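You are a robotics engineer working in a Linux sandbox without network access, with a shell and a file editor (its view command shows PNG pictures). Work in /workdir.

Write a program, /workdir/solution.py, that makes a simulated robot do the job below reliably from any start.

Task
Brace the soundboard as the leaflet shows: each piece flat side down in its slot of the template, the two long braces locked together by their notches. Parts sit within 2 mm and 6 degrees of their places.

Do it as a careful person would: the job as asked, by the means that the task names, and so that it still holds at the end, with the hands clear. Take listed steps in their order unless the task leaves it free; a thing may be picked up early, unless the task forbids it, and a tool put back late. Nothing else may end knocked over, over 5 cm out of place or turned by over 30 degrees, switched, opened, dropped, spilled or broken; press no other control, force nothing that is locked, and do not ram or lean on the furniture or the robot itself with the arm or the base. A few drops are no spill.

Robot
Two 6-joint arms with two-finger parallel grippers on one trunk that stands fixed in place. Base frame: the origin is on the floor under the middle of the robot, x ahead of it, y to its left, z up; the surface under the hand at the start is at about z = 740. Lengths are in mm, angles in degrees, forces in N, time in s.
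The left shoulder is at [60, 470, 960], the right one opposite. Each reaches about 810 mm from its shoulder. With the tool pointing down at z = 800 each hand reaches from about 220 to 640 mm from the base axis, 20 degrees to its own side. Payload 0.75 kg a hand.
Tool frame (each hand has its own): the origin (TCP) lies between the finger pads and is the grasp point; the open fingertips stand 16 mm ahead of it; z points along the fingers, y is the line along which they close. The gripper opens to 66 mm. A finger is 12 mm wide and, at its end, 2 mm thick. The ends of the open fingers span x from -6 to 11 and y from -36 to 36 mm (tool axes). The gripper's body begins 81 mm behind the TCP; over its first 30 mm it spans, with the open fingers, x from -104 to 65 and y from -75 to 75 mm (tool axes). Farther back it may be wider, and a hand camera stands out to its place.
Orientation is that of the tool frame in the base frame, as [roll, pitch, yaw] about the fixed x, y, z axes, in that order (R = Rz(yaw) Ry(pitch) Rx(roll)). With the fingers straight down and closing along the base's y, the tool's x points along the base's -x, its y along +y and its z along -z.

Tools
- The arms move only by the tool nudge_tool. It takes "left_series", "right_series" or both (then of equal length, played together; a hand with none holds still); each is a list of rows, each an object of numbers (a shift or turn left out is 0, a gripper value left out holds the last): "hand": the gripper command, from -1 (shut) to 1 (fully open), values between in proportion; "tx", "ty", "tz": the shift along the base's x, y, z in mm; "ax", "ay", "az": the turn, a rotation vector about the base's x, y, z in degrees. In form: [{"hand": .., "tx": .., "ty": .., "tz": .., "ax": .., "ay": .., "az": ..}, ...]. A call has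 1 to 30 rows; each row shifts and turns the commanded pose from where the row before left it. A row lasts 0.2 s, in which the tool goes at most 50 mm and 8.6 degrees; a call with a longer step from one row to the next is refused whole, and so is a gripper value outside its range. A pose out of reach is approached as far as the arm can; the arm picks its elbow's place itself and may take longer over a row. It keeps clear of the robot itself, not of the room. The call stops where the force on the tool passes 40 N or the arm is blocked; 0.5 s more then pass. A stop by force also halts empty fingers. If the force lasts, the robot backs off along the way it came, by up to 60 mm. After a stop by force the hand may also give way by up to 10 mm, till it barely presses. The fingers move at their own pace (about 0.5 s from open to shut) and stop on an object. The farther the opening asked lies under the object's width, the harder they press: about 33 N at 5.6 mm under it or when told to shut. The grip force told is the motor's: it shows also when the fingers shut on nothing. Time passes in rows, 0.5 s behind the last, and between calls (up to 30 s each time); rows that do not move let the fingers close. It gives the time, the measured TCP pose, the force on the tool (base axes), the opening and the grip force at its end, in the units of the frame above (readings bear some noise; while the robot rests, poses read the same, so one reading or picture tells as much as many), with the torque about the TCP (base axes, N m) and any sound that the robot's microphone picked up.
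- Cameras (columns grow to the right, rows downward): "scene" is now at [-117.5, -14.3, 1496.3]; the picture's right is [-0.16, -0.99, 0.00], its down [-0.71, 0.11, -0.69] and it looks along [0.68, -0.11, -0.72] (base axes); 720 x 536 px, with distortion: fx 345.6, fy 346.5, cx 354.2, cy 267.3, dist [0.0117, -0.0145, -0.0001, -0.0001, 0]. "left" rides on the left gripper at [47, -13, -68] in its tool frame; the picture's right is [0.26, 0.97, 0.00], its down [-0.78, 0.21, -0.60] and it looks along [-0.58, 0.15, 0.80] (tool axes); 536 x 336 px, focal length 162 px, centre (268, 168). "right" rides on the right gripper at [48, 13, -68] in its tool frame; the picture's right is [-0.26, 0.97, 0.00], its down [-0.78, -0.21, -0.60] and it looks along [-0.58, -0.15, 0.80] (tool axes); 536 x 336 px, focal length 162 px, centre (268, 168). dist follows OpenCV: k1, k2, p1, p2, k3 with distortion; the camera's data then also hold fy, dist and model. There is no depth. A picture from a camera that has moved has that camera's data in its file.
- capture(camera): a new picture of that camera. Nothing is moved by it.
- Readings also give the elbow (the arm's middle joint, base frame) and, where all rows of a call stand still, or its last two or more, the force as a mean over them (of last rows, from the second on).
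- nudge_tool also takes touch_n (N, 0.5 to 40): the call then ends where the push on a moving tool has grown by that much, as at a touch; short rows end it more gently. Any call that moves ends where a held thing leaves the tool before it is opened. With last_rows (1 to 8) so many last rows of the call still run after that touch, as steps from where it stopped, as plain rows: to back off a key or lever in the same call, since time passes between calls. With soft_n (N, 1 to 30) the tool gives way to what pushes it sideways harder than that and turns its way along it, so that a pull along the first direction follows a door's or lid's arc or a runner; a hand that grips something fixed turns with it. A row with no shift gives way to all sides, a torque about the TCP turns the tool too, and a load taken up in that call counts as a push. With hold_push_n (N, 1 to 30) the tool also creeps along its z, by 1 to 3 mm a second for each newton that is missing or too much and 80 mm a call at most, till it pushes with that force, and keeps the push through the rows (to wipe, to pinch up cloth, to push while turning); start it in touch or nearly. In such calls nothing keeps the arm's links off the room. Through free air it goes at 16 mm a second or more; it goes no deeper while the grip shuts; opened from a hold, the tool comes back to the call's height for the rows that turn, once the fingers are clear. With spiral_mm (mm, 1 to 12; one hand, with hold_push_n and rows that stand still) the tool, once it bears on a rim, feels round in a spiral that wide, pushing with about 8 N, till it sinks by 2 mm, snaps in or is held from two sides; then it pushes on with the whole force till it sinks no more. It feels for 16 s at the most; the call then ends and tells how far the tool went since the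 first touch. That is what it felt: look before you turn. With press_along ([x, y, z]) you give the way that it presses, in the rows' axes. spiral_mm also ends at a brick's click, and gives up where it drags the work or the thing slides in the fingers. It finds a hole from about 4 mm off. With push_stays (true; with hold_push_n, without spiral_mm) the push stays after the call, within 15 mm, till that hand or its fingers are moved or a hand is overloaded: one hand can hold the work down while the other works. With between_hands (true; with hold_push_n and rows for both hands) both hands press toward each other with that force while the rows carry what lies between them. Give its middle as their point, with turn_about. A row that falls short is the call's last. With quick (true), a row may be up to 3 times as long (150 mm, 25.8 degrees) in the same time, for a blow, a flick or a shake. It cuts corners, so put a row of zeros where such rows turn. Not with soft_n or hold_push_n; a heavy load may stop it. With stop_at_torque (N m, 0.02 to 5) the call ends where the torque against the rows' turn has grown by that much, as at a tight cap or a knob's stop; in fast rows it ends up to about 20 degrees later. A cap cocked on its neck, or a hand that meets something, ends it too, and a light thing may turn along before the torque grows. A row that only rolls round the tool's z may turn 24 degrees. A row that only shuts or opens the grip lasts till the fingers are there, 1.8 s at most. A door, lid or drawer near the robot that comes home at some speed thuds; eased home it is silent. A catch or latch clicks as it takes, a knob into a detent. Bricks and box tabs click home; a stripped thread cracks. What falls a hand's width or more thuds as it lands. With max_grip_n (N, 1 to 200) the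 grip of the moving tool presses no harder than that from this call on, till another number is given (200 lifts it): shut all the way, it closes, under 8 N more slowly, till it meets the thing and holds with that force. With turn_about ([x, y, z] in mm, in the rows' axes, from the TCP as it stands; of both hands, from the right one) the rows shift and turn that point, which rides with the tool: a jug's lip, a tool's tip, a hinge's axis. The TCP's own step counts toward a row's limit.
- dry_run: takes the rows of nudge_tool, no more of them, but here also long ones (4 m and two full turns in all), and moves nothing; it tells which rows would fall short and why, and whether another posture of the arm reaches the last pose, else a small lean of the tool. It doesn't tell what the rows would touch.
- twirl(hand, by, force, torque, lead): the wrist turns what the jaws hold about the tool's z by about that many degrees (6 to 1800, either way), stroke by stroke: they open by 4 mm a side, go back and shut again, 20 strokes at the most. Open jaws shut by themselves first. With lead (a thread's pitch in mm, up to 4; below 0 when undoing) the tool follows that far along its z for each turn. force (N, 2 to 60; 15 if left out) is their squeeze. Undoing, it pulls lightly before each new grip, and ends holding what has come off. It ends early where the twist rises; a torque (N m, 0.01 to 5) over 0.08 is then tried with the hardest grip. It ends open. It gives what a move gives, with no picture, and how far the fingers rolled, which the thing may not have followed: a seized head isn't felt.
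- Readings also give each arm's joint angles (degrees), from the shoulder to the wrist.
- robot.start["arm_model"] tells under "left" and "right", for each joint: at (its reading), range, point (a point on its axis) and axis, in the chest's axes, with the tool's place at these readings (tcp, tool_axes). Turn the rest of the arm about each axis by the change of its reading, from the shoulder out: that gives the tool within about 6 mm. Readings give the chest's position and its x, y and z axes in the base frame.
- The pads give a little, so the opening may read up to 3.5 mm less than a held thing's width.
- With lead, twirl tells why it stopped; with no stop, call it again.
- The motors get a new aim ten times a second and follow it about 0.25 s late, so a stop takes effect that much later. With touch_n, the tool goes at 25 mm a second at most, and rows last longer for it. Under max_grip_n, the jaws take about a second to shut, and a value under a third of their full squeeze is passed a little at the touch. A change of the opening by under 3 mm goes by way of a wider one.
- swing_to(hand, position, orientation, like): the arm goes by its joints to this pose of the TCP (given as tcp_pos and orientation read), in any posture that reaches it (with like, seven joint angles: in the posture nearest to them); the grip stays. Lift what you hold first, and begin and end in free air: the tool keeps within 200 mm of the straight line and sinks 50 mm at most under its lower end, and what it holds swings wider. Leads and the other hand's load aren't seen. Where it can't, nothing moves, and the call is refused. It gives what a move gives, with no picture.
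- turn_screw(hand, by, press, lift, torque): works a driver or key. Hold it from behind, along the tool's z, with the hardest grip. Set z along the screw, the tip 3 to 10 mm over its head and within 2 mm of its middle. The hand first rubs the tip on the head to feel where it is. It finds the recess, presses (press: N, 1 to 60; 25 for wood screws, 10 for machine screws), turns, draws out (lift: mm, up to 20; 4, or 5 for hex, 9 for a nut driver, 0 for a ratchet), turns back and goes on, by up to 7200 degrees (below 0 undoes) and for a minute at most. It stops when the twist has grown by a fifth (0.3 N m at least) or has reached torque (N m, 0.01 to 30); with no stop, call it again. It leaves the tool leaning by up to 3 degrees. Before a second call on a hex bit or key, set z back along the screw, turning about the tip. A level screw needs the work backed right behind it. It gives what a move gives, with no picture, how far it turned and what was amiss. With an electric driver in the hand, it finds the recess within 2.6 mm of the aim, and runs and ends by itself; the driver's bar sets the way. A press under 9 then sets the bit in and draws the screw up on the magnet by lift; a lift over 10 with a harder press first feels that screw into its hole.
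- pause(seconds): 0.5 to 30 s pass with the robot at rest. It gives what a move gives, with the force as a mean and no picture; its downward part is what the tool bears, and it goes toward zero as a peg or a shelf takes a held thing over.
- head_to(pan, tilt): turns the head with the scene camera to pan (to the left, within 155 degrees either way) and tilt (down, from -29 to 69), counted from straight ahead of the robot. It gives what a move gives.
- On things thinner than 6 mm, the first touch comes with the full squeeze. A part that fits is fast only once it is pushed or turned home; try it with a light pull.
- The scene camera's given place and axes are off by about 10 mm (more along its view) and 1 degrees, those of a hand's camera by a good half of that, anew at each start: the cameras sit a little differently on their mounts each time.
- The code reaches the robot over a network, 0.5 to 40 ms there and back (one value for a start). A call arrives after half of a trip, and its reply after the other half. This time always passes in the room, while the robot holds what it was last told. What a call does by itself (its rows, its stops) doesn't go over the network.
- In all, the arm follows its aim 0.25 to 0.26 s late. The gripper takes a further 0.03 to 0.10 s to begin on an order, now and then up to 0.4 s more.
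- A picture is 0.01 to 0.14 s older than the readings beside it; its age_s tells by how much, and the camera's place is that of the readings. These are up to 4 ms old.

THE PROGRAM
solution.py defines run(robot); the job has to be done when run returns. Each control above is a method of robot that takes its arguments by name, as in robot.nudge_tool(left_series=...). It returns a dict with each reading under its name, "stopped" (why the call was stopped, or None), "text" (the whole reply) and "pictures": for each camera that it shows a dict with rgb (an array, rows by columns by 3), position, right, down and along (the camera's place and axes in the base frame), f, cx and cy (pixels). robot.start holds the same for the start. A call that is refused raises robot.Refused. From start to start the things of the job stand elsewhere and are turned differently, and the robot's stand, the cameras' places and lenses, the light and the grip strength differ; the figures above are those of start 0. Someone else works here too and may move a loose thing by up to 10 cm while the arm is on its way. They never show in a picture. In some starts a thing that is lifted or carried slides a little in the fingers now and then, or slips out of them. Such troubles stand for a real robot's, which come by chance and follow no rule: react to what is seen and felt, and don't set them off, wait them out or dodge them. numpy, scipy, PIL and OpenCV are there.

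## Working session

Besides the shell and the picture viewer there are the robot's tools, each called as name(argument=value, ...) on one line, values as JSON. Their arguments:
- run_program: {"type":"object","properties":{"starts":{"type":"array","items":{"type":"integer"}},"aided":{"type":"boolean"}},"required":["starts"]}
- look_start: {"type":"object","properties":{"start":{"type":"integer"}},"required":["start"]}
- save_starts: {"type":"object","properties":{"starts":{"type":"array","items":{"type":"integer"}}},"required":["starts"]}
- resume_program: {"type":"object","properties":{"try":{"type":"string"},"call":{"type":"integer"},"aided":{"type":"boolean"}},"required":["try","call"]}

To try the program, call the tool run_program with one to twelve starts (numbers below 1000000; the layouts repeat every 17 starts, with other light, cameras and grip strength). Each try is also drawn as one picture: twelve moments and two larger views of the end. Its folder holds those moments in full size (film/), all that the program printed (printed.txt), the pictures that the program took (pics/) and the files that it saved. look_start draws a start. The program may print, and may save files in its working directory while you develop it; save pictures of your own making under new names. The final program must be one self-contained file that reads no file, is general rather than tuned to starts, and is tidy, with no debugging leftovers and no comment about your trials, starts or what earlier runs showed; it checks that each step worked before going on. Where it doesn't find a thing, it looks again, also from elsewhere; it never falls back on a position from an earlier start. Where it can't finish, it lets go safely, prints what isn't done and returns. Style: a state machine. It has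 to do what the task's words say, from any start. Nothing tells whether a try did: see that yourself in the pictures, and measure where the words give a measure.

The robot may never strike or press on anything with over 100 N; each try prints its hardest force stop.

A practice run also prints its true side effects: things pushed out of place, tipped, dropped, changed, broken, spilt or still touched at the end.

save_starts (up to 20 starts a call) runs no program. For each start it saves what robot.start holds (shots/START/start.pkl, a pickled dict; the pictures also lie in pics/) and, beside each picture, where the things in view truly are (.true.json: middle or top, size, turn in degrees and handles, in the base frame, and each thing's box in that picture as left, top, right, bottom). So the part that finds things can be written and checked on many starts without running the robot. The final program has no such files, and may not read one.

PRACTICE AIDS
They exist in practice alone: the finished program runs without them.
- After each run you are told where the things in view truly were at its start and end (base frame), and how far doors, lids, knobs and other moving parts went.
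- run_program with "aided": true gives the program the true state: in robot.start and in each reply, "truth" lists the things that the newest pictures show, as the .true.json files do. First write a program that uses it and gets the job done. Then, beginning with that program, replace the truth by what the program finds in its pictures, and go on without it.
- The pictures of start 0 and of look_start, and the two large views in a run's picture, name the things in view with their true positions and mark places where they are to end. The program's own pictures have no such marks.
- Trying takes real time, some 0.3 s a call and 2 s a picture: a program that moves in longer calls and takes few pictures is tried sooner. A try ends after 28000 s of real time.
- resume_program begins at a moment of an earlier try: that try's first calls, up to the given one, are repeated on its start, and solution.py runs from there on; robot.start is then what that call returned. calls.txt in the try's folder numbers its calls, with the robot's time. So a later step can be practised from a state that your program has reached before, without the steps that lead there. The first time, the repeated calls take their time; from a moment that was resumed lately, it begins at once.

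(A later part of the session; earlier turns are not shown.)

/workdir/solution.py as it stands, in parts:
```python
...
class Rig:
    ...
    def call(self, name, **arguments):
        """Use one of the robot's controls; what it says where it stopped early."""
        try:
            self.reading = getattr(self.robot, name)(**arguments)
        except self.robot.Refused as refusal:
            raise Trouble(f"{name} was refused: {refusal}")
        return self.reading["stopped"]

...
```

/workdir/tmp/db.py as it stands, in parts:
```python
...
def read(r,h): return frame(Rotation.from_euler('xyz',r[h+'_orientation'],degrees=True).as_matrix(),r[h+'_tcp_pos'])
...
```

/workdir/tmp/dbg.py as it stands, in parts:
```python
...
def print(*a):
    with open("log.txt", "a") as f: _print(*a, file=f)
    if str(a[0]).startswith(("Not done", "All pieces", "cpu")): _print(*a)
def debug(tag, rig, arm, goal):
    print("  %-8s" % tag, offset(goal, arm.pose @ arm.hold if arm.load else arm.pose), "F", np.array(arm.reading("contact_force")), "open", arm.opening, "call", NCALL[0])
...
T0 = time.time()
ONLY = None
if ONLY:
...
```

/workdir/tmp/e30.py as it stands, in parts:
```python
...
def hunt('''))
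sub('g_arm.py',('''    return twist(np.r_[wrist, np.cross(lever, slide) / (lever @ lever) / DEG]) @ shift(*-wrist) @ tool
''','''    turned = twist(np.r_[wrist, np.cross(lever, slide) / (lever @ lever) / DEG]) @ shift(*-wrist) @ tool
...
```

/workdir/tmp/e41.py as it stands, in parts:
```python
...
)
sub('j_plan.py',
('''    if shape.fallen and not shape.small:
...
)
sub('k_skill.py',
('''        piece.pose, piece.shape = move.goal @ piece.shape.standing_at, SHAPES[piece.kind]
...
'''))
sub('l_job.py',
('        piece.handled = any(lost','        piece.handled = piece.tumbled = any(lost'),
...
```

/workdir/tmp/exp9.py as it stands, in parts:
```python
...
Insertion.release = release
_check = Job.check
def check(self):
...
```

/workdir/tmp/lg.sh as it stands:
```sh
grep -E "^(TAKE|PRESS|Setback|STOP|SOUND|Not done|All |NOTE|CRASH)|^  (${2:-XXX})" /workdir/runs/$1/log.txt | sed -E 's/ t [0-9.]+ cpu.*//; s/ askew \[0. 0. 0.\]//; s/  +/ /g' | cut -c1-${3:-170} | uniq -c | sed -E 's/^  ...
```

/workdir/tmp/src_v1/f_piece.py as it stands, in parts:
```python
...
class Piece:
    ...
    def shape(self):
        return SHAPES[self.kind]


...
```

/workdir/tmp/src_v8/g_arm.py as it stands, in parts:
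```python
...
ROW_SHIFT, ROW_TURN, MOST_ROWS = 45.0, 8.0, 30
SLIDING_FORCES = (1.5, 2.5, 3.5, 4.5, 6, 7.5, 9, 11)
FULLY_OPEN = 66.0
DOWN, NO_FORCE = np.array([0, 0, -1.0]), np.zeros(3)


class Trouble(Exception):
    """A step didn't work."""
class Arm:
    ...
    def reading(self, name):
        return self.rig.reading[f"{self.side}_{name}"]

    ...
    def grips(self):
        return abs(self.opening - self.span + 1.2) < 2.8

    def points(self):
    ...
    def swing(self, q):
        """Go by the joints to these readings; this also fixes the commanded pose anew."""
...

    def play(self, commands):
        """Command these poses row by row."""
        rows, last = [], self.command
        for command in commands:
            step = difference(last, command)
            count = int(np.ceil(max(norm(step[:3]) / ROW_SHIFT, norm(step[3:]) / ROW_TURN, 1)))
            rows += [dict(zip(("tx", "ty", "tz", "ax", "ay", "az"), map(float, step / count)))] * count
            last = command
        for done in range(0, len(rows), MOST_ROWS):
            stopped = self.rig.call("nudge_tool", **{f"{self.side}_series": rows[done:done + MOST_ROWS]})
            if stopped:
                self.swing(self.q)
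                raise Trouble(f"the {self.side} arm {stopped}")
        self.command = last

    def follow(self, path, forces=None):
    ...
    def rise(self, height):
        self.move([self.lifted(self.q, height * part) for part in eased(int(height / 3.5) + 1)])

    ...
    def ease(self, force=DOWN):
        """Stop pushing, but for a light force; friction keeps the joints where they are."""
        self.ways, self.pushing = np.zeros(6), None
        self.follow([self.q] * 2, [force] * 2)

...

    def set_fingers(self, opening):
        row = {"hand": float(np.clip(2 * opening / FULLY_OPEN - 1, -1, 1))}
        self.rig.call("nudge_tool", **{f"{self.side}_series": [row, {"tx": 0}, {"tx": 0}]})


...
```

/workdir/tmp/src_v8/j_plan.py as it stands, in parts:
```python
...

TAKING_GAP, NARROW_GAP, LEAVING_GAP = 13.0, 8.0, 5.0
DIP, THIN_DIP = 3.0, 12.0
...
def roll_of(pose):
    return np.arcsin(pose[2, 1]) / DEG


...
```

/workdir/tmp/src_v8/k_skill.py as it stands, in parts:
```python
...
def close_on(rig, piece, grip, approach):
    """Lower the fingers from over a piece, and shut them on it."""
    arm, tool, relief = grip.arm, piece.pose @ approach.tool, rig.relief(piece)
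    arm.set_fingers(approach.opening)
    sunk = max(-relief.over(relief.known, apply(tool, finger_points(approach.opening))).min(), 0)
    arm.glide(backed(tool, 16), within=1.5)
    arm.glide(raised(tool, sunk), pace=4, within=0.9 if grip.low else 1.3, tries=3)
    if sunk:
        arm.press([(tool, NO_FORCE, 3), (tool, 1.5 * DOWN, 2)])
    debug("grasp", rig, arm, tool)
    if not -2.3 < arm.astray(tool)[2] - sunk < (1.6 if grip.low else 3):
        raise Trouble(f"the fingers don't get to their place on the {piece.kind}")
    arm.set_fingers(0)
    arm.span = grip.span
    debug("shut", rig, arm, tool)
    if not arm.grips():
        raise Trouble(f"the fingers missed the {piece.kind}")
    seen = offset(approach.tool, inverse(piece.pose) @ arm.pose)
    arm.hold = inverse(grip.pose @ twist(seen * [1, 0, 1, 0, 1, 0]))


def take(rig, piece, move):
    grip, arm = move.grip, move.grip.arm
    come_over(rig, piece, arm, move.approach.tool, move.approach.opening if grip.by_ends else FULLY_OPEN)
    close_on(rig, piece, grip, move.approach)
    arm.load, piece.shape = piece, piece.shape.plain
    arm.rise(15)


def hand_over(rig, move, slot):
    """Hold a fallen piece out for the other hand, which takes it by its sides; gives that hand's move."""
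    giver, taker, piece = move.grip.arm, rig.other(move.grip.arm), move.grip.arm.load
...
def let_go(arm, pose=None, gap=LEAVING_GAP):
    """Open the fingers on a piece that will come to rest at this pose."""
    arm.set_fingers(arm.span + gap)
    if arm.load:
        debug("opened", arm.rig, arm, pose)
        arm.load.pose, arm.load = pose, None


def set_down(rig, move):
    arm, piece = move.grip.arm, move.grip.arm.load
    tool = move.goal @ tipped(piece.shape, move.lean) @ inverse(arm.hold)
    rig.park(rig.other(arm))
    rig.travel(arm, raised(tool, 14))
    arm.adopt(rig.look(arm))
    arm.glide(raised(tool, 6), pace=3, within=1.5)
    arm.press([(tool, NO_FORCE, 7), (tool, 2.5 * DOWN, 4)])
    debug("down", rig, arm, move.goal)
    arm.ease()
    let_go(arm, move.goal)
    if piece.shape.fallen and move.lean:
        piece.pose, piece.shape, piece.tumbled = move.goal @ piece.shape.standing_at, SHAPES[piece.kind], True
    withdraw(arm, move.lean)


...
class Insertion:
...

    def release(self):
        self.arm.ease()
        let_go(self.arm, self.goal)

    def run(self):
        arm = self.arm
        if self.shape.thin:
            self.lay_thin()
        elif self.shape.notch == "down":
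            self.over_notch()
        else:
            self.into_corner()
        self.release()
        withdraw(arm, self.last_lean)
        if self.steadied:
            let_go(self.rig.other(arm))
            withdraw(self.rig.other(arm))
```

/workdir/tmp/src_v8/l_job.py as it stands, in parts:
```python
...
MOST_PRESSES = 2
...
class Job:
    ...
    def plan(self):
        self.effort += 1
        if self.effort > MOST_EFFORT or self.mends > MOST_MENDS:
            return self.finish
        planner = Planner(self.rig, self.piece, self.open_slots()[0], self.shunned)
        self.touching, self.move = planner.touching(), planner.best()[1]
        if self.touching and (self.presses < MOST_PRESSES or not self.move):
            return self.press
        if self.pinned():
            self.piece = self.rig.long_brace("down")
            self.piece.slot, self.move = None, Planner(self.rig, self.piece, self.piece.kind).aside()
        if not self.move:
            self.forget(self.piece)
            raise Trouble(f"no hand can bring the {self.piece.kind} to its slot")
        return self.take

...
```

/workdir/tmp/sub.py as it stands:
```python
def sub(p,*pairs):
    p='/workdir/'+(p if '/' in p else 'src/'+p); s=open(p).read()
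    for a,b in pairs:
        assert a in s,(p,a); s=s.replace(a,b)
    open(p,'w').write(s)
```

```bash
cd /workdir; cat > tmp/t63.py <<'E'
import glob,re
for f in sorted(glob.glob('/workdir/runs/0[12]*/log.txt')):
    L=open(f).read().split('\n')
    for i,l in enumerate(L):
        if l.startswith('PRESS finger'):
            nums=re.findall(r'\[([^\]]*)\]',l)
            v=list(map(float,nums[1].split()))
            res='ok'
            for m in L[i+1:]:
                if m.startswith('Setback'): res=m[9:50]; break
                if m.startswith(('TAKE','PRESS','All','Not','NOTE')): break
            if abs(v[3])<=12 or res!='ok': print(f.split('/')[3],[round(x,1) for x in v],res)
E
python tmp/t63.py
```

```text
017_start11 [-1.6, 0.1, 1.2, 0.3, 4.0, -0.9] the finger brace isn't seated
017_start11 [-1.5, -0.4, 1.4, -0.0, 4.0, -0.0] the finger brace isn't seated
017_start11 [-2.0, -0.1, 1.4, 0.2, 4.1, 1.4] the finger brace isn't seated
018_start49 [-0.7, -0.5, 1.2, -23.3, -0.7, -0.5] the right arm can't reach there
018_start49 [-0.4, -1.4, 2.0, -33.4, 0.3, 1.5] the finger brace isn't seated
018_start49 [-0.2, -2.3, 2.3, -11.0, 0.0, -1.0] the finger brace isn't where it should be
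019_start100 [0.8, 1.2, 0.6, 21.3, 0.2, 0.1] the finger brace isn't seated
019_start100 [0.6, 1.1, 0.9, 23.2, -0.2, -0.1] the finger brace isn't seated
019_start100 [0.6, 1.3, 1.6, 35.5, -0.3, -0.1] the finger brace isn't seated
019_start100 [0.8, 1.2, 0.7, 22.4, 0.0, 0.2] the finger brace isn't seated
019_start100 [0.6, 1.1, 1.0, 24.5, -0.1, -0.1] the finger brace isn't seated
019_start15 [-0.8, -1.4, 1.2, -32.2, -0.1, 0.1] the finger brace isn't seated
019_start32 [-0.8, -1.3, 0.7, -22.1, 0.0, 0.2] the finger brace isn't where it should be
019_start48 [-0.8, -1.5, 0.8, -24.7, -0.0, 0.1] the finger brace isn't seated
019_start48 [-0.6, -1.3, 1.1, -25.6, 0.2, 0.1] the finger brace isn't seated
019_start48 [-0.6, -2.3, 1.6, -35.8, 0.2, -0.0] the finger brace isn't seated
019_start48 [-0.8, -1.4, 1.0, -28.1, 0.3, -0.3] the finger brace isn't seated
019_start48 [-0.6, -1.3, 1.6, -34.7, 0.6, -0.4] the finger brace isn't seated
019_start83 [-0.8, -1.3, 1.1, -29.6, 0.3, -0.4] the finger brace isn't seated
019_start83 [-0.7, -1.4, 1.5, -35.4, 0.4, -0.2] the finger brace isn't seated
019_start83 [-0.8, -1.6, 1.1, -29.7, 0.3, -0.1] the finger brace isn't seated
019_start83 [-0.7, -1.3, 1.7, -36.2, 0.4, -0.1] the finger brace isn't seated
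020_start129 [-4.0, 2.0, -0.3, 8.6, -0.2, -0.6] the finger brace isn't where it should be
021_start119 [-0.8, -0.4, 0.6, -17.0, 0.2, 0.1] the finger brace isn't seated
021_start119 [-0.7, 1.3, 1.0, 24.0, 0.3, 0.0] the finger brace isn't where it should be
022_start142 [-1.6, 0.1, 1.3, 0.1, 3.7, 0.4] ok
024_start180 [-1.2, -0.6, 1.3, 0.0, 3.6, 0.1] the finger brace isn't where it should be
024_start185 [-0.6, 1.2, 0.7, 21.3, 0.5, 0.2] the finger brace isn't seated
```

```bash
cd /workdir; cat runs/02*/log.txt | grep -E "^(STOP|SOUND)" | sed -E 's/[0-9.-]+/N/g' | cut -c1-110 | sort | uniq -c | sort -rn | head -20; cat tmp/t61.py; cat tmp/dev.py
```

```text
      9 STOP N nudge_tool stopped in row N (right hand): the force on the tool passed its limit at N N (the reading [(
      4 STOP N nudge_tool stopped in row N (right hand): the force on the tool passed its limit at N N (the readings a
      3 STOP N nudge_tool stopped in row N (right hand): the held thing left the tool; the commanded pose is now the [
      1 STOP N nudge_tool stopped in row N (right hand): the held thing left the tool; the commanded pose is now the m
      1 STOP N nudge_tool stopped in row N (left hand): the held thing left the tool; the commanded pose is now the [(
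      1 STOP N nudge_tool stopped in row N (left hand): the force on the tool passed its limit at N N (the reading [([
from dev import *
class R: pass
def mkrig(s):
    r=R(); r.start=st=pickle.load(open(f'../shots/{s}/start.pkl','rb')); rig=Rig(r)
    pic=st['pictures']['scene']; v=View('scene',pic,given_pose(pic),None); rig.template=T=Template.search(v)
    v.hidden=shadow(v,rig.arms[0].parts()+rig.arms[1].parts()); rig.scene=v
    rig.ground=G=Ground(T,v,v); G.bare|=(G.xs<T.pose[0,3]-168)|(G.ys>T.pose[1,3]+262)
    return rig
def rolled(th):
    # upright piece rolled by th in its slot, resting on the floor or the rims
    a=abs(th)*DEG; s=np.sign(th)
    if abs(th)<=70: z=0; y=min(3.95-2.8*np.tan(a),3.5) if abs(th)>20 else 3.0
    else: z=2.8-7.5/np.tan(a); y=-3.6
    return shift(0,-s*y,z)@turn('x',th)@shift(0,s*3.5,0)
class F: pass
if __name__=='__main__':
  for s in map(int,sys.argv[1:]):
    rig=mkrig(s); T=rig.template; names=list(SLOTS)
    print('layout',s,T.pose[:2,3].round())
    for name in names[5:9]:
        out=[]
        for th in (-90,-70,-60,-48,-35,-22,1,22,35,48,60,70,90):
            rig.pieces=[Piece(SLOTS[n][0],T.slot(n)) for n in names[:names.index(name)]]
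            p=Piece('finger brace',np.eye(4)); f=F(); f.shape=SHAPES['finger brace']; f.pose=T.slot(name)@rolled(th)
            p.lies_as(f,shoulder(rig.nearest(f.pose[:3,3]).side)); rig.pieces.append(p)
            P=Planner(rig,p,name); c,m=P.best()
            out.append('%d:%s'%(th,'F'*p.shape.fallen+('NONE' if not m else '%s%s%d'%(m.grip.arm.side[0],'e'*m.grip.by_ends,m.approach.lean))+'+P'*bool(P.touching())))
        print('  %-10s'%name[:10],' '.join(out))
import glob,pickle,sys,time,json
exec(''.join(open(f).read() for f in sorted(glob.glob('/workdir/src/*.py'))))
np.set_printoptions(suppress=True,linewidth=170,precision=2)
def read(r,h): return frame(Rotation.from_euler('xyz',r[h+'_orientation'],degrees=True).as_matrix(),r[h+'_tcp_pos'])
def blackmask(v):
    g=blurred(v.raw,1); m=((g.max(2)<48)&(g[...,0]<1.2*g[...,1]+1)&(g[...,1]<1.2*g[...,0]+1)).astype(np.uint8)
    m=cv2.morphologyEx(m,cv2.MORPH_OPEN,np.ones((5,5))); return cv2.dilate(m,np.ones((5,5))).astype(np.float32)
```

```bash
cd /workdir/tmp; python - <<'E'
from sub import sub
sub('g_arm.py',
('''FULLY_OPEN = 66.0
''','''FULLY_OPEN = 66.0
GENTLY, FIRMLY = 14, 200
'''),
('''        return abs(self.opening - self.span + 1.2) < 2.8
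''','''        return abs(self.opening - self.span + 1.2) < 2.8 and self.reading("grasp_force") > 5
'''),
('''        for done in range(0, len(rows), MOST_ROWS):
            stopped = self.rig.call("nudge_tool", **{f"{self.side}_series": rows[done:done + MOST_ROWS]})
            if stopped:
                self.swing(self.q)
                raise Trouble(f"the {self.side} arm {stopped}")
        self.command = last
''','''        for done in range(0, len(rows), MOST_ROWS):
            self.nudge(rows[done:done + MOST_ROWS])
        self.command = last
'''),
('''    def play(self, commands):
''','''    def nudge(self, rows, **options):
        stopped = self.rig.call("nudge_tool", **{f"{self.side}_series": rows}, **options)
        if stopped:
            self.swing(self.q)
            raise Trouble(f"the {self.side} arm {stopped}")

    def play(self, commands):
'''),
('''    def set_fingers(self, opening):
        row = {"hand": float(np.clip(2 * opening / FULLY_OPEN - 1, -1, 1))}
        self.rig.call("nudge_tool", **{f"{self.side}_series": [row, {"tx": 0}, {"tx": 0}]})
''','''    def set_fingers(self, opening, force=FIRMLY):
        self.nudge([{"hand": float(np.clip(2 * opening / FULLY_OPEN - 1, -1, 1))}, {"tx": 0}, {"tx": 0}], max_grip_n=force)
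'''))
sub('k_skill.py',
('''    arm.set_fingers(0)
    arm.span = grip.span
''','''    arm.set_fingers(0, GENTLY if piece.shape.small else FIRMLY)
    arm.span = grip.span
'''),
('''    arm.rise(15)
''','''    arm.rise(15)
    if piece.shape.small:
        arm.set_fingers(0)
        debug("firm", rig, arm, piece.pose)
'''),
('''    def release(self):
        self.arm.ease()
        let_go(self.arm, self.goal)

''',''),
('''        self.release()
''','''        arm.ease()
        let_go(arm, self.goal, FALLING_GAP if self.last_lean else LEAVING_GAP)
'''))
sub('j_plan.py',
('''TAKING_GAP, NARROW_GAP, LEAVING_GAP = 13.0, 8.0, 5.0''','''TAKING_GAP, NARROW_GAP, LEAVING_GAP, FALLING_GAP = 13.0, 8.0, 5.0, 16.0'''))
sub('l_job.py',
('''        if self.touching and (self.presses < MOST_PRESSES or not self.move):
''','''        topples = self.piece.shape.small and abs(roll_of(self.piece.pose)) < 10
        if self.touching and not (self.move and (topples or self.presses >= MOST_PRESSES)):
'''))
s=open('exp9.py').read()
a=s.index('def release'); b=s.index('_check = Job.check')
s=s[:a]+s[b:]
open('exp10.py','w').write(s)
E
cd /workdir; cat src/*.py tmp/dbg.py tmp/exp10.py | sed "s/^ONLY = None/ONLY = ['x']/" > solution.py; python -c "import solution"
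```

```text
(no output)
```

run_program(starts=[119,140,145,150,151,173,176,182,184,185])

```text
start 119: the program ran to its end; ended at 808 s after 457 calls; force stops 0; side effects: none; picture: runs/026_start119/film.png
truly, at the start (base frame, mm): notched long brace middle [539.0, 185.0, 748.0], turned -7.0 degrees; lapped long brace middle [576.0, 250.0, 748.0], turned 177.0 degrees; thick cross bar middle [444.0, -362.0, 748.0], turned -4.0 degrees; long tone bar middle [509.0, 359.0, 746.0], turned -13.0 degrees; short tone bar middle [390.0, 303.0, 746.0], turned 2.0 degrees; finger brace middle [667.0, -399.0, 745.0], turned 130.0 degrees; finger brace middle [588.0, -372.0, 745.0], turned -75.0 degrees; finger brace middle [525.0, -488.0, 745.0], turned -170.0 degrees; finger brace middle [630.0, -508.0, 745.0], turned 44.0 degrees; bridge plate middle [452.0, -444.0, 748.0], turned -99.0 degrees; flat neck brace middle [381.0, -496.0, 757.0], turned -16.0 degrees; ribbed rest middle [390.0, -466.0, 747.0], turned -106.0 degrees
truly, at the end (base frame, mm): notched long brace middle [539.0, 185.0, 748.0], turned -7.0 degrees; lapped long brace middle [576.0, 250.0, 748.0], turned 177.0 degrees; thick cross bar middle [444.0, -362.0, 748.0], turned -4.0 degrees; long tone bar middle [509.0, 359.0, 746.0], turned -13.0 degrees; short tone bar middle [390.0, 303.0, 746.0], turned 2.0 degrees; finger brace middle [559.0, -103.0, 760.0], turned -45.0 degrees; finger brace middle [588.0, -372.0, 745.0], turned -75.0 degrees; finger brace middle [525.0, -488.0, 745.0], turned -170.0 degrees; finger brace middle [630.0, -508.0, 745.0], turned 44.0 degrees; bridge plate middle [452.0, -444.0, 748.0], turned -99.0 degrees; flat neck brace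 middle [381.0, -496.0, 757.0], turned -16.0 degrees; ribbed rest middle [390.0, -466.0, 747.0], turned -106.0 degrees; silver pickup middle [378.0, 718.0, 751.0], turned -90.0 degrees
Not done: far lower finger brace
cpu 39 wall 628

start 140: the program ran to its end; ended at 759 s after 457 calls; force stops 0; side effects: none; picture: runs/026_start140/film.png
truly, at the start (base frame, mm): notched long brace middle [504.0, 181.0, 748.0], turned -5.0 degrees; lapped long brace middle [514.0, 234.0, 748.0], turned 1.0 degrees; thick cross bar middle [449.0, -372.0, 748.0], turned 6.0 degrees; long tone bar middle [628.0, 369.0, 746.0], turned 136.0 degrees; short tone bar middle [391.0, 385.0, 746.0], turned -146.0 degrees; finger brace middle [692.0, -364.0, 745.0], turned -109.0 degrees; finger brace middle [610.0, -357.0, 745.0], turned 12.0 degrees; finger brace middle [575.0, -411.0, 745.0], turned 140.0 degrees; finger brace middle [657.0, -503.0, 745.0], turned 92.0 degrees; bridge plate middle [568.0, -465.0, 742.0], turned -23.0 degrees; flat neck brace middle [388.0, -491.0, 757.0], turned -7.0 degrees; ribbed rest middle [391.0, -460.0, 747.0], turned -97.0 degrees
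truly, at the end (base frame, mm): notched long brace middle [504.0, 181.0, 748.0], turned -5.0 degrees; lapped long brace middle [514.0, 234.0, 748.0], turned 1.0 degrees; thick cross bar middle [449.0, -372.0, 748.0], turned 6.0 degrees; long tone bar middle [628.0, 369.0, 746.0], turned 136.0 degrees; short tone bar middle [391.0, 385.0, 746.0], turned -146.0 degrees; finger brace middle [692.0, -364.0, 745.0], turned -109.0 degrees; finger brace middle [610.0, -357.0, 745.0], turned 12.0 degrees; finger brace middle [560.0, -104.0, 760.0], turned 135.0 degrees; finger brace middle [657.0, -503.0, 745.0], turned 92.0 degrees; bridge plate middle [568.0, -465.0, 742.0], turned -23.0 degrees; flat neck brace middle [388.0, -491.0, 757.0], turned -7.0 degrees; ribbed rest middle [391.0, -460.0, 747.0], turned -97.0 degrees; silver pickup middle [378.0, 718.0, 751.0], turned -90.0 degrees
Not done: far lower finger brace
cpu 31 wall 594

start 145: the program ran to its end; ended at 813 s after 457 calls; force stops 0; side effects: none; picture: runs/026_start145/film.png
truly, at the start (base frame, mm): notched long brace middle [493.0, 232.0, 748.0], turned -3.0 degrees; lapped long brace middle [486.0, 271.0, 748.0], turned 0.0 degrees; thick cross bar middle [399.0, -320.0, 748.0], turned -9.0 degrees; long tone bar middle [420.0, 318.0, 746.0], turned 167.0 degrees; short tone bar middle [625.0, 397.0, 746.0], turned 39.0 degrees; finger brace middle [629.0, -320.0, 745.0], turned -132.0 degrees; finger brace middle [576.0, -366.0, 745.0], turned 41.0 degrees; finger brace middle [515.0, -444.0, 745.0], turned -11.0 degrees; finger brace middle [653.0, -403.0, 745.0], turned -37.0 degrees; bridge plate middle [449.0, -366.0, 754.0], turned -128.0 degrees;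 flat neck brace middle [381.0, -436.0, 757.0], turned -9.0 degrees; ribbed rest middle [386.0, -405.0, 747.0], turned -99.0 degrees
truly, at the end (base frame, mm): notched long brace middle [493.0, 232.0, 748.0], turned -3.0 degrees; lapped long brace middle [486.0, 271.0, 748.0], turned 0.0 degrees; thick cross bar middle [399.0, -320.0, 748.0], turned -9.0 degrees; long tone bar middle [420.0, 318.0, 746.0], turned 167.0 degrees; short tone bar middle [625.0, 397.0, 746.0], turned 39.0 degrees; finger brace middle [629.0, -320.0, 745.0], turned -132.0 degrees; finger brace middle [576.0, -366.0, 745.0], turned 41.0 degrees; finger brace middle [515.0, -444.0, 745.0], turned -11.0 degrees; finger brace middle [559.0, -53.0, 760.0], turned 135.0 degrees; bridge plate middle [449.0, -366.0, 754.0], turned -128.0 degrees; flat neck brace middle [381.0, -436.0, 757.0], turned -9.0 degrees; ribbed rest middle [386.0, -405.0, 747.0], turned -99.0 degrees; silver pickup middle [378.0, 768.0, 751.0], turned -90.0 degrees
Not done: far lower finger brace
cpu 35 wall 631

start 150: the program ran to its end; ended at 848 s after 446 calls; force stops 0; side effects: none; picture: runs/026_start150/film.png
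truly, at the start (base frame, mm): notched long brace middle [549.0, 243.0, 748.0], turned 4.0 degrees; lapped long brace middle [549.0, 280.0, 748.0], turned -1.0 degrees; thick cross bar middle [469.0, -321.0, 748.0], turned 1.0 degrees; long tone bar middle [538.0, 336.0, 746.0], turned 2.0 degrees; short tone bar middle [548.0, 454.0, 746.0], turned 38.0 degrees; finger brace middle [699.0, -312.0, 745.0], turned 45.0 degrees; finger brace middle [617.0, -340.0, 745.0], turned -8.0 degrees; finger brace middle [677.0, -377.0, 745.0], turned -163.0 degrees; finger brace middle [584.0, -380.0, 745.0], turned 31.0 degrees; bridge plate middle [518.0, -369.0, 753.0], turned 93.0 degrees; flat neck brace middle [471.0, -438.0, 757.0], turned 1.0 degrees; ribbed rest middle [471.0, -407.0, 747.0], turned -89.0 degrees
truly, at the end (base frame, mm): notched long brace middle [549.0, 243.0, 748.0], turned 4.0 degrees; lapped long brace middle [549.0, 280.0, 748.0], turned -1.0 degrees; thick cross bar middle [469.0, -321.0, 748.0], turned 1.0 degrees; long tone bar middle [538.0, 336.0, 746.0], turned 2.0 degrees; short tone bar middle [548.0, 454.0, 746.0], turned 38.0 degrees; finger brace middle [699.0, -312.0, 745.0], turned 45.0 degrees; finger brace middle [603.0, -157.0, 760.0], turned -90.0 degrees; finger brace middle [677.0, -377.0, 745.0], turned -163.0 degrees; finger brace middle [584.0, -380.0, 745.0], turned 31.0 degrees; bridge plate middle [518.0, -369.0, 753.0], turned 93.0 degrees; flat neck brace middle [471.0, -438.0, 757.0], turned 1.0 degrees; ribbed rest middle [471.0, -407.0, 747.0], turned -89.0 degrees
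Not done: far upper finger brace
cpu 50 wall 639

start 151: the program ran to its end; ended at 819 s after 466 calls; force stops 0; side effects: none; picture: runs/026_start151/film.png
truly, at the start (base frame, mm): notched long brace middle [603.0, 242.0, 748.0], turned -2.0 degrees; lapped long brace middle [506.0, 292.0, 748.0], turned 1.0 degrees; thick cross bar middle [465.0, -311.0, 748.0], turned 0.0 degrees; long tone bar middle [597.0, 320.0, 746.0], turned -2.0 degrees; short tone bar middle [544.0, 468.0, 746.0], turned 165.0 degrees; finger brace middle [685.0, -379.0, 745.0], turned -107.0 degrees; finger brace middle [679.0, -331.0, 745.0], turned -2.0 degrees; finger brace middle [622.0, -425.0, 745.0], turned -73.0 degrees; finger brace middle [607.0, -502.0, 745.0], turned 13.0 degrees; bridge plate middle [563.0, -363.0, 742.0], turned 104.0 degrees; flat neck brace middle [483.0, -427.0, 757.0], turned 8.0 degrees; ribbed rest middle [478.0, -396.0, 747.0], turned -82.0 degrees
truly, at the end (base frame, mm): notched long brace middle [603.0, 242.0, 748.0], turned -2.0 degrees; lapped long brace middle [506.0, 292.0, 748.0], turned 1.0 degrees; thick cross bar middle [465.0, -311.0, 748.0], turned 0.0 degrees; long tone bar middle [597.0, 320.0, 746.0], turned -2.0 degrees; short tone bar middle [544.0, 468.0, 746.0], turned 165.0 degrees; finger brace middle [685.0, -379.0, 745.0], turned -107.0 degrees; finger brace middle [603.0, -157.0, 760.0], turned 90.0 degrees; finger brace middle [622.0, -425.0, 745.0], turned -73.0 degrees; finger brace middle [607.0, -502.0, 745.0], turned 13.0 degrees; bridge plate middle [563.0, -363.0, 742.0], turned 104.0 degrees; flat neck brace middle [483.0, -427.0, 757.0], turned 8.0 degrees; ribbed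 rest middle [478.0, -396.0, 747.0], turned -82.0 degrees
Not done: far upper finger brace
cpu 32 wall 591

start 173: the program ran to its end; ended at 758 s after 454 calls; force stops 0; side effects: none; picture: runs/026_start173/film.png
truly, at the start (base frame, mm): notched long brace middle [508.0, 189.0, 748.0], turned 4.0 degrees; lapped long brace middle [499.0, 228.0, 748.0], turned 178.0 degrees; thick cross bar middle [467.0, -369.0, 748.0], turned 9.0 degrees; long tone bar middle [536.0, 292.0, 746.0], turned 2.0 degrees; short tone bar middle [392.0, 405.0, 746.0], turned 147.0 degrees; finger brace middle [709.0, -324.0, 745.0], turned 76.0 degrees; finger brace middle [651.0, -389.0, 745.0], turned 147.0 degrees; finger brace middle [653.0, -480.0, 745.0], turned -135.0 degrees; finger brace middle [604.0, -556.0, 745.0], turned 166.0 degrees; bridge plate middle [560.0, -474.0, 742.0], turned 179.0 degrees; flat neck brace middle [396.0, -493.0, 757.0], turned 11.0 degrees; silver pickup middle [378.0, 718.0, 751.0], turned -90.0 degrees; wide pickup ring middle [490.0, 718.0, 743.0], turned -90.0 degrees; slim white pickup middle [378.0, 790.0, 751.0], turned -90.0 degrees; slim pickup ring middle [490.0, 790.0, 743.0], turned -90.0 degrees; black pickup middle [378.0, 862.0, 751.0], turned -90.0 degrees
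truly, at the end (base frame, mm): notched long brace middle [508.0, 189.0, 748.0], turned 4.0 degrees; lapped long brace middle [499.0, 228.0, 748.0], turned 178.0 degrees; thick cross bar middle [467.0, -369.0, 748.0], turned 9.0 degrees; long tone bar middle [536.0, 292.0, 746.0], turned 2.0 degrees; short tone bar middle [392.0, 405.0, 746.0], turned 147.0 degrees; finger brace middle [709.0, -324.0, 745.0], turned 76.0 degrees; finger brace middle [560.0, -104.0, 760.0], turned 135.0 degrees; finger brace middle [653.0, -480.0, 745.0], turned -135.0 degrees; finger brace middle [604.0, -556.0, 745.0], turned 166.0 degrees; bridge plate middle [560.0, -474.0, 742.0], turned 179.0 degrees; flat neck brace middle [396.0, -493.0, 757.0], turned 11.0 degrees; ribbed rest middle [391.0, -463.0, 747.0], turned -79.0 degrees; silver pickup middle [378.0, 718.0, 751.0], turned -90.0 degrees; wide pickup ring middle [490.0, 718.0, 743.0], turned -90.0 degrees
Not done: far lower finger brace
cpu 31 wall 583

start 176: the program ran to its end; ended at 806 s after 465 calls; force stops 0; side effects: none; picture: runs/026_start176/film.png
truly, at the start (base frame, mm): notched long brace middle [523.0, 285.0, 748.0], turned 1.0 degrees; lapped long brace middle [524.0, 330.0, 748.0], turned 0.0 degrees; thick cross bar middle [382.0, -467.0, 748.0], turned 87.0 degrees; long tone bar middle [520.0, 372.0, 746.0], turned 1.0 degrees; short tone bar middle [542.0, 450.0, 746.0], turned -51.0 degrees; finger brace middle [689.0, -294.0, 745.0], turned 125.0 degrees; finger brace middle [569.0, -278.0, 745.0], turned -14.0 degrees; finger brace middle [624.0, -366.0, 745.0], turned 164.0 degrees; finger brace middle [628.0, -489.0, 745.0], turned 74.0 degrees; bridge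 plate middle [537.0, -356.0, 752.0], turned 36.0 degrees; flat neck brace middle [492.0, -434.0, 757.0], turned 9.0 degrees; ribbed rest middle [487.0, -404.0, 747.0], turned -81.0 degrees
truly, at the end (base frame, mm): notched long brace middle [523.0, 285.0, 748.0], turned 1.0 degrees; lapped long brace middle [524.0, 330.0, 748.0], turned 0.0 degrees; thick cross bar middle [382.0, -467.0, 748.0], turned 87.0 degrees; long tone bar middle [520.0, 372.0, 746.0], turned 1.0 degrees; short tone bar middle [542.0, 450.0, 746.0], turned -51.0 degrees; finger brace middle [689.0, -294.0, 745.0], turned 125.0 degrees; finger brace middle [603.0, -107.0, 760.0], turned 90.0 degrees; finger brace middle [624.0, -366.0, 745.0], turned 164.0 degrees; finger brace middle [628.0, -489.0, 745.0], turned 74.0 degrees; bridge plate middle [537.0, -356.0, 752.0], turned 36.0 degrees; flat neck brace middle [492.0, -434.0, 757.0], turned 9.0 degrees; ribbed rest middle [487.0, -404.0, 747.0], turned -81.0 degrees
Not done: far upper finger brace
cpu 31 wall 598

start 182: the program ran to its end; ended at 728 s after 439 calls; force stops 0; side effects: none; picture: runs/026_start182/film.png
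truly, at the start (base frame, mm): notched long brace middle [504.0, 269.0, 748.0], turned -1.0 degrees; lapped long brace middle [507.0, 320.0, 748.0], turned -3.0 degrees; thick cross bar middle [380.0, -392.0, 748.0], turned -90.0 degrees; long tone bar middle [650.0, 541.0, 746.0], turned 8.0 degrees; short tone bar middle [533.0, 444.0, 746.0], turned 53.0 degrees; finger brace middle [722.0, -285.0, 745.0], turned 121.0 degrees; finger brace middle [664.0, -326.0, 745.0], turned 78.0 degrees; finger brace middle [742.0, -443.0, 745.0], turned -156.0 degrees; finger brace middle [541.0, -459.0, 745.0], turned 30.0 degrees; bridge plate middle [543.0, -315.0, 752.0], turned 41.0 degrees; flat neck brace middle [494.0, -378.0, 757.0], turned 2.0 degrees; ribbed rest middle [493.0, -347.0, 747.0], turned -88.0 degrees
truly, at the end (base frame, mm): notched long brace middle [504.0, 269.0, 748.0], turned -1.0 degrees; lapped long brace middle [507.0, 320.0, 748.0], turned -3.0 degrees; thick cross bar middle [380.0, -392.0, 748.0], turned -90.0 degrees; long tone bar middle [650.0, 541.0, 746.0], turned 8.0 degrees; short tone bar middle [533.0, 444.0, 746.0], turned 53.0 degrees; finger brace middle [722.0, -285.0, 745.0], turned 121.0 degrees; finger brace middle [664.0, -326.0, 745.0], turned 78.0 degrees; finger brace middle [742.0, -443.0, 745.0], turned -156.0 degrees; finger brace middle [603.0, -107.0, 760.0], turned 90.0 degrees; bridge plate middle [543.0, -315.0, 752.0], turned 41.0 degrees; flat neck brace middle [494.0, -378.0, 757.0], turned 2.0 degrees; ribbed rest middle [493.0, -347.0, 747.0], turned -88.0 degrees
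Not done: far upper finger brace
cpu 30 wall 568

start 184: the program ran to its end; ended at 788 s after 449 calls; force stops 0; side effects: none; picture: runs/026_start184/film.png
truly, at the start (base frame, mm): notched long brace middle [549.0, 242.0, 748.0], turned 4.0 degrees; lapped long brace middle [549.0, 280.0, 748.0], turned -1.0 degrees; thick cross bar middle [469.0, -321.0, 748.0], turned 1.0 degrees; long tone bar middle [538.0, 335.0, 746.0], turned 2.0 degrees; short tone bar middle [548.0, 454.0, 746.0], turned 38.0 degrees; finger brace middle [699.0, -312.0, 745.0], turned 45.0 degrees; finger brace middle [617.0, -340.0, 745.0], turned -8.0 degrees; finger brace middle [677.0, -377.0, 745.0], turned -163.0 degrees; finger brace middle [584.0, -381.0, 745.0], turned 31.0 degrees; bridge plate middle [518.0, -369.0, 753.0], turned 93.0 degrees; flat neck brace middle [471.0, -438.0, 757.0], turned 1.0 degrees; ribbed rest middle [471.0, -407.0, 747.0], turned -89.0 degrees
truly, at the end (base frame, mm): notched long brace middle [549.0, 242.0, 748.0], turned 4.0 degrees; lapped long brace middle [549.0, 280.0, 748.0], turned -1.0 degrees; thick cross bar middle [469.0, -321.0, 748.0], turned 1.0 degrees; long tone bar middle [538.0, 335.0, 746.0], turned 2.0 degrees; short tone bar middle [548.0, 454.0, 746.0], turned 38.0 degrees; finger brace middle [699.0, -312.0, 745.0], turned 45.0 degrees; finger brace middle [603.0, -157.0, 760.0], turned 90.0 degrees; finger brace middle [677.0, -377.0, 745.0], turned -163.0 degrees; finger brace middle [584.0, -381.0, 745.0], turned 31.0 degrees; bridge plate middle [518.0, -369.0, 753.0], turned 93.0 degrees; flat neck brace middle [471.0, -438.0, 757.0], turned 1.0 degrees; ribbed rest middle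 [471.0, -407.0, 747.0], turned -89.0 degrees
Not done: far upper finger brace
cpu 30 wall 581

start 185: the program ran to its end; ended at 789 s after 455 calls; force stops 0; side effects: none; picture: runs/026_start185/film.png
truly, at the start (base frame, mm): notched long brace middle [603.0, 242.0, 748.0], turned -2.0 degrees; lapped long brace middle [506.0, 292.0, 748.0], turned 1.0 degrees; thick cross bar middle [465.0, -311.0, 748.0], turned 0.0 degrees; long tone bar middle [597.0, 320.0, 746.0], turned -2.0 degrees; short tone bar middle [545.0, 468.0, 746.0], turned 165.0 degrees; finger brace middle [685.0, -379.0, 745.0], turned -107.0 degrees; finger brace middle [679.0, -331.0, 745.0], turned -2.0 degrees; finger brace middle [622.0, -425.0, 745.0], turned -73.0 degrees; finger brace middle [607.0, -502.0, 745.0], turned 13.0 degrees; bridge plate middle [563.0, -363.0, 742.0], turned 104.0 degrees; flat neck brace middle [482.0, -427.0, 757.0], turned 8.0 degrees; ribbed rest middle [478.0, -397.0, 747.0], turned -82.0 degrees
truly, at the end (base frame, mm): notched long brace middle [603.0, 242.0, 748.0], turned -2.0 degrees; lapped long brace middle [506.0, 292.0, 748.0], turned 1.0 degrees; thick cross bar middle [465.0, -311.0, 748.0], turned 0.0 degrees; long tone bar middle [597.0, 320.0, 746.0], turned -2.0 degrees; short tone bar middle [545.0, 468.0, 746.0], turned 165.0 degrees; finger brace middle [685.0, -379.0, 745.0], turned -107.0 degrees; finger brace middle [603.0, -157.0, 760.0], turned 90.0 degrees; finger brace middle [622.0, -425.0, 745.0], turned -73.0 degrees; finger brace middle [607.0, -502.0, 745.0], turned 13.0 degrees; bridge plate middle [563.0, -363.0, 742.0], turned 104.0 degrees; flat neck brace middle [482.0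, -427.0, 757.0], turned 8.0 degrees; ribbed rest middle [478.0, -397.0, 747.0], turned -82.0 degrees
Not done: far upper finger brace
cpu 34 wall 584
```

```bash
cd /workdir; for r in runs/026_*; do echo $r $(grep -c "^TAKE" $r/log.txt) takes, done $(grep -c "trial done" $r/log.txt), $(grep -E "^(Setback|STOP|PRESS)" $r/log.txt | cut -c1-50 | sed -E 's/\[.*//' | sort | uniq -c | tr '\n' ';'); done; bash tmp/lg.sh 026_start119 "grasp|shut|firm|CHECK" 130 | head -60
```

```text
runs/026_start119 11 takes, done 9, 1 STOP 378 nudge_tool stopped in row 3 (right hand):; 1 Setback: the fingers missed the finger brace; 1 Setback: the right arm stopped in row 3 (right han;
runs/026_start140 10 takes, done 10,
runs/026_start145 9 takes, done 8, 3 Setback: the finger brace can't be put in from thi; 3 Setback: the finger brace didn't go in;
runs/026_start150 8 takes, done 5, 3 Setback: the finger brace didn't go in; 2 Setback: the finger brace isn't where it should be; 1 Setback: the fingers missed the finger brace;
runs/026_start151 10 takes, done 10,
runs/026_start173 10 takes, done 10,
runs/026_start176 10 takes, done 9, 1 Setback: the finger brace isn't seated;
runs/026_start182 9 takes, done 9,
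runs/026_start184 10 takes, done 10,
runs/026_start185 10 takes, done 10, 1 Setback: the finger brace didn't go in;
TAKE finger brace [ 658.7 -395.6 740.2] yaw 130 tilt 0 right along 0 heading 180 pitch 20 h 7.2 open 20 -> far lower finger brace 
 grasp [ 0.26 0.24 -0.05 0.06 0.08 0.27] F [-6.2 -2.4 -1.5] open 20.5 call 48
 shut [-0.12 0.88 -0.54 -0.13 -0.03 0.27] F [0.8 1.7 1.1] open 6.3 call 49
 firm [ 1.74 1.76 12.29 0.3 -0.45 -0.06] F [ 2. 0.3 -2.4] open 5.9 call 51
 CHECK finger brace side 1.1 [-0.81 -0.66 -0.59 -0.44] blur 0.46 share 1.00 2 [-1.11 -0.13 -0.63 1.22 0.29 0.09]
NOTE trial done 1
TAKE finger brace [ 550.4 -101. 755. ] yaw 135 tilt 0 right along 0 heading 180 pitch 10 h 6.4 open 20 askew [-10. 0. 2.] -> far l
 grasp [-0.35 -0.07 0.91 -0.2 -0.08 0.02] F [11. 7.3 1.1] open 19.6 call 90
 shut [ 0.63 -1.46 0.97 0.07 0.14 -0.03] F [5.1 5.1 0.5] open 6.1 call 91
 firm [ 0.32 0.19 15.9 -9.81 -0.02 -0.21] F [ 0. 0.5 -3.3] open 6.1 call 93
 CHECK finger brace side 1.1 [-0.72 -0.65 -0.64 -0.56] blur 0.46 share 1.00 2 [-1.05 -0.24 -0.64 0.73 0.09 0.08]
NOTE trial done 2
TAKE finger brace [ 550.4 -101. 755. ] yaw 135 tilt 0 right along 0 heading 180 pitch 10 h 6.4 open 20 askew [-10. 0. 2.] -> far l
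 grasp [ 0.27 0.37 -0.67 -0.26 -0.03 0.18] F [-3.3 -4.3 1.2] open 20.0 call 128
 shut [ 0.82 0.15 -1.04 -0.05 0.16 0.3 ] F [-4.6 -3.1 3.9] open 6.1 call 129
 firm [ 0.09 -1.43 19. -10.1 -0.05 -0.39] F [-0.8 -0.9 -2.2] open 6.0 call 131
 CHECK finger brace side 0.8 [-0.66 -0.64 -0.56 -0.54] blur 0.45 share 1.00 2 [-0.82 -0.12 -0.6 0.16 0.13 -0.26]
NOTE trial done 3
TAKE finger brace [ 550.4 -101. 755. ] yaw 135 tilt 0 right along 0 heading 180 pitch 10 h 6.4 open 20 askew [-10. 0. 2.] -> far l
 grasp [-0. -0.15 -0.46 0.14 0. -0.16] F [-9.2 -8.5 1.3] open 19.8 call 168
 shut [ 0.4 0.29 0.27 0.06 -0.02 -0.07] F [-5.3 -5. 3.6] open 6.3 call 169
 firm [ 0.03 -1.97 16.01 -9.82 -0.01 -0.27] F [ 0.6 0.5 -2.6] open 6.2 call 171
 CHECK finger brace side 1.1 [-0.74 -0.7 -0.5 -0.47] blur 0.45 share 1.00 2 [-1.05 -0.25 -0.6 0.27 0.31 -0.08]
NOTE trial done 4
TAKE finger brace [ 550.4 -101. 755. ] yaw 135 tilt 0 right along 0 heading 180 pitch 10 h 6.4 open 20 askew [-10. 0. 2.] -> far l
 grasp [-0.49 0.37 -0.73 -0.07 0.02 0.29] F [-9.6 -8.9 1.7] open 20.1 call 213
 shut [-0.52 1.07 -0.68 -0.29 -0.08 0.18] F [2.4 1.4 3. ] open 6.3 call 214
 firm [ -0.04 -3.82 17.2 -10.71 -0.01 -0.08] F [ 1.4 1.9 -3.5] open 5.8 call 216
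 CHECK finger brace side 1.0 [-0.67 -0.62 -0.58 -0.53] blur 0.46 share 1.00 2 [-1.05 -0.36 -0.6 0.39 0.11 0.02]
NOTE trial done 5
TAKE finger brace [ 550.4 -101. 755. ] yaw 135 tilt 0 right along 0 heading 180 pitch 10 h 6.4 open 20 askew [-10. 0. 2.] -> far l
 grasp [ 0.23 -0.73 0.72 0.13 -0.09 0.08] F [3.2 2.2 3.3] open 19.7 call 253
 shut [ 0.03 -0.91 1.03 0.31 -0.06 -0.02] F [-1.7 0.2 2.8] open 6.1 call 254
 firm [ 0.34 -2.1 17.63 -9.91 -0.15 0.29] F [ 4.7 4.5 -3.4] open 6.1 call 256
 CHECK finger brace side 1.0 [-0.6 -0.51 -0.48 -0.39] blur 0.47 share 1.00 2 [-1.04 -0.2 -0.5 0.73 0.15 0.01]
NOTE trial done 6
TAKE finger brace [ 550.4 -101. 755. ] yaw 135 tilt 0 right along 0 heading 180 pitch 10 h 6.4 open 20 askew [-10. 0. 2.] -> far l
 grasp [-0.01 -0.36 -1. -0.18 -0.01 0.34] F [-8.7 -7.9 1.2] open 19.7 call 296
 shut [-0.07 0.35 -1.19 -0.07 0.09 0.44] F [-9.2 -6.5 3.4] open 6.0 call 297
 firm [ 0.97 -3.33 18.99 -10.65 -0.22 -0.46] F [ 2.1 2.3 -3.7] open 6.0 call 299
 CHECK finger brace side 1.1 [-0.73 -0.67 -0.52 -0.46] blur 0.46 share 1.00 2 [-1.1 -0.13 -0.59 0.51 0.28 -0.03]
NOTE trial done 7
TAKE finger brace [ 550.4 -101. 755. ] yaw 135 tilt 0 right along 0 heading 180 pitch 10 h 6.4 open 20 askew [-10. 0. 2.] -> far l
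 grasp [ 0.51 0.9 -0.43 0.11 0.05 -0.05] F [-6.8 -5.8 2.8] open 20.0 call 334
 shut [0.96 0.84 0.2 0.03 0.02 0.05] F [ 0.1 -0.3 4.3] open 6.4 call 335
 firm [ 0.49 -4.9 18.56 -10.58 -0.11 0.13] F [ 4.9 4.5 -2.9] open 6.2 call 337
 CHECK finger brace side 1.0 [-0.68 -0.61 -0.51 -0.44] blur 0.47 share 1.00 2 [-1.01 -0.33 -0.56 0.64 0.22 -0.01]
NOTE trial done 8
TAKE finger brace [ 550.4 -101. 755. ] yaw 135 tilt 0 right along 0 heading 180 pitch 10 h 6.4 open 20 askew [-10. 0. 2.] -> far l
 grasp [ 0.2 -0.72 -0.93 -0.16 0.09 0.2 ] F [-9.1 -9. 1.4] open 20.0 call 377
STOP 378 nudge_tool stopped in row 3 (right hand): the held thing left the tool; the commanded pose is now the [([4.4, -25.7, 0.0,
Setback: the right arm stopped in row 3 (right hand): the held thing left the tool; the commanded pose is now the measured one
TAKE finger brace FALLEN top side [553. -98.9 756.9] yaw -45 tilt 28 right along 4 heading 0 pitch 20 h 2.9 open 24 askew [13. -0.
 grasp [-1.4 1.64 -2.57 -0.23 -0.11 0.42] F [-4.9 -4.8 6.8] open 23.9 call 401
 shut [-0.61 -1.23 -1.08 0.53 -0.17 0.02] F [-11.3 -8.7 8. ] open 5.8 call 402
Setback: the fingers missed the finger brace
TAKE finger brace [ 550.2 -101.5 754.7] yaw 135 tilt 1 right along 0 heading 0 pitch 0 h 5.5 open 20 askew [10. 0. -0.] -> far low
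 grasp [ 0.04 -0.23 -1.03 -0.07 -0.08 -0.03] F [-4.5 -4.7 2.1] open 20.1 call 423
 shut [ 0.34 -0.54 -0.44 0.03 0.11 -0.16] F [2.2 2. 3.1] open 6.1 call 424
 firm [ -0.21 -2.17 16.57 -10.23 0.18 0.45] F [ 0.4 -0.4 -3.9] open 6.1 call 426
```

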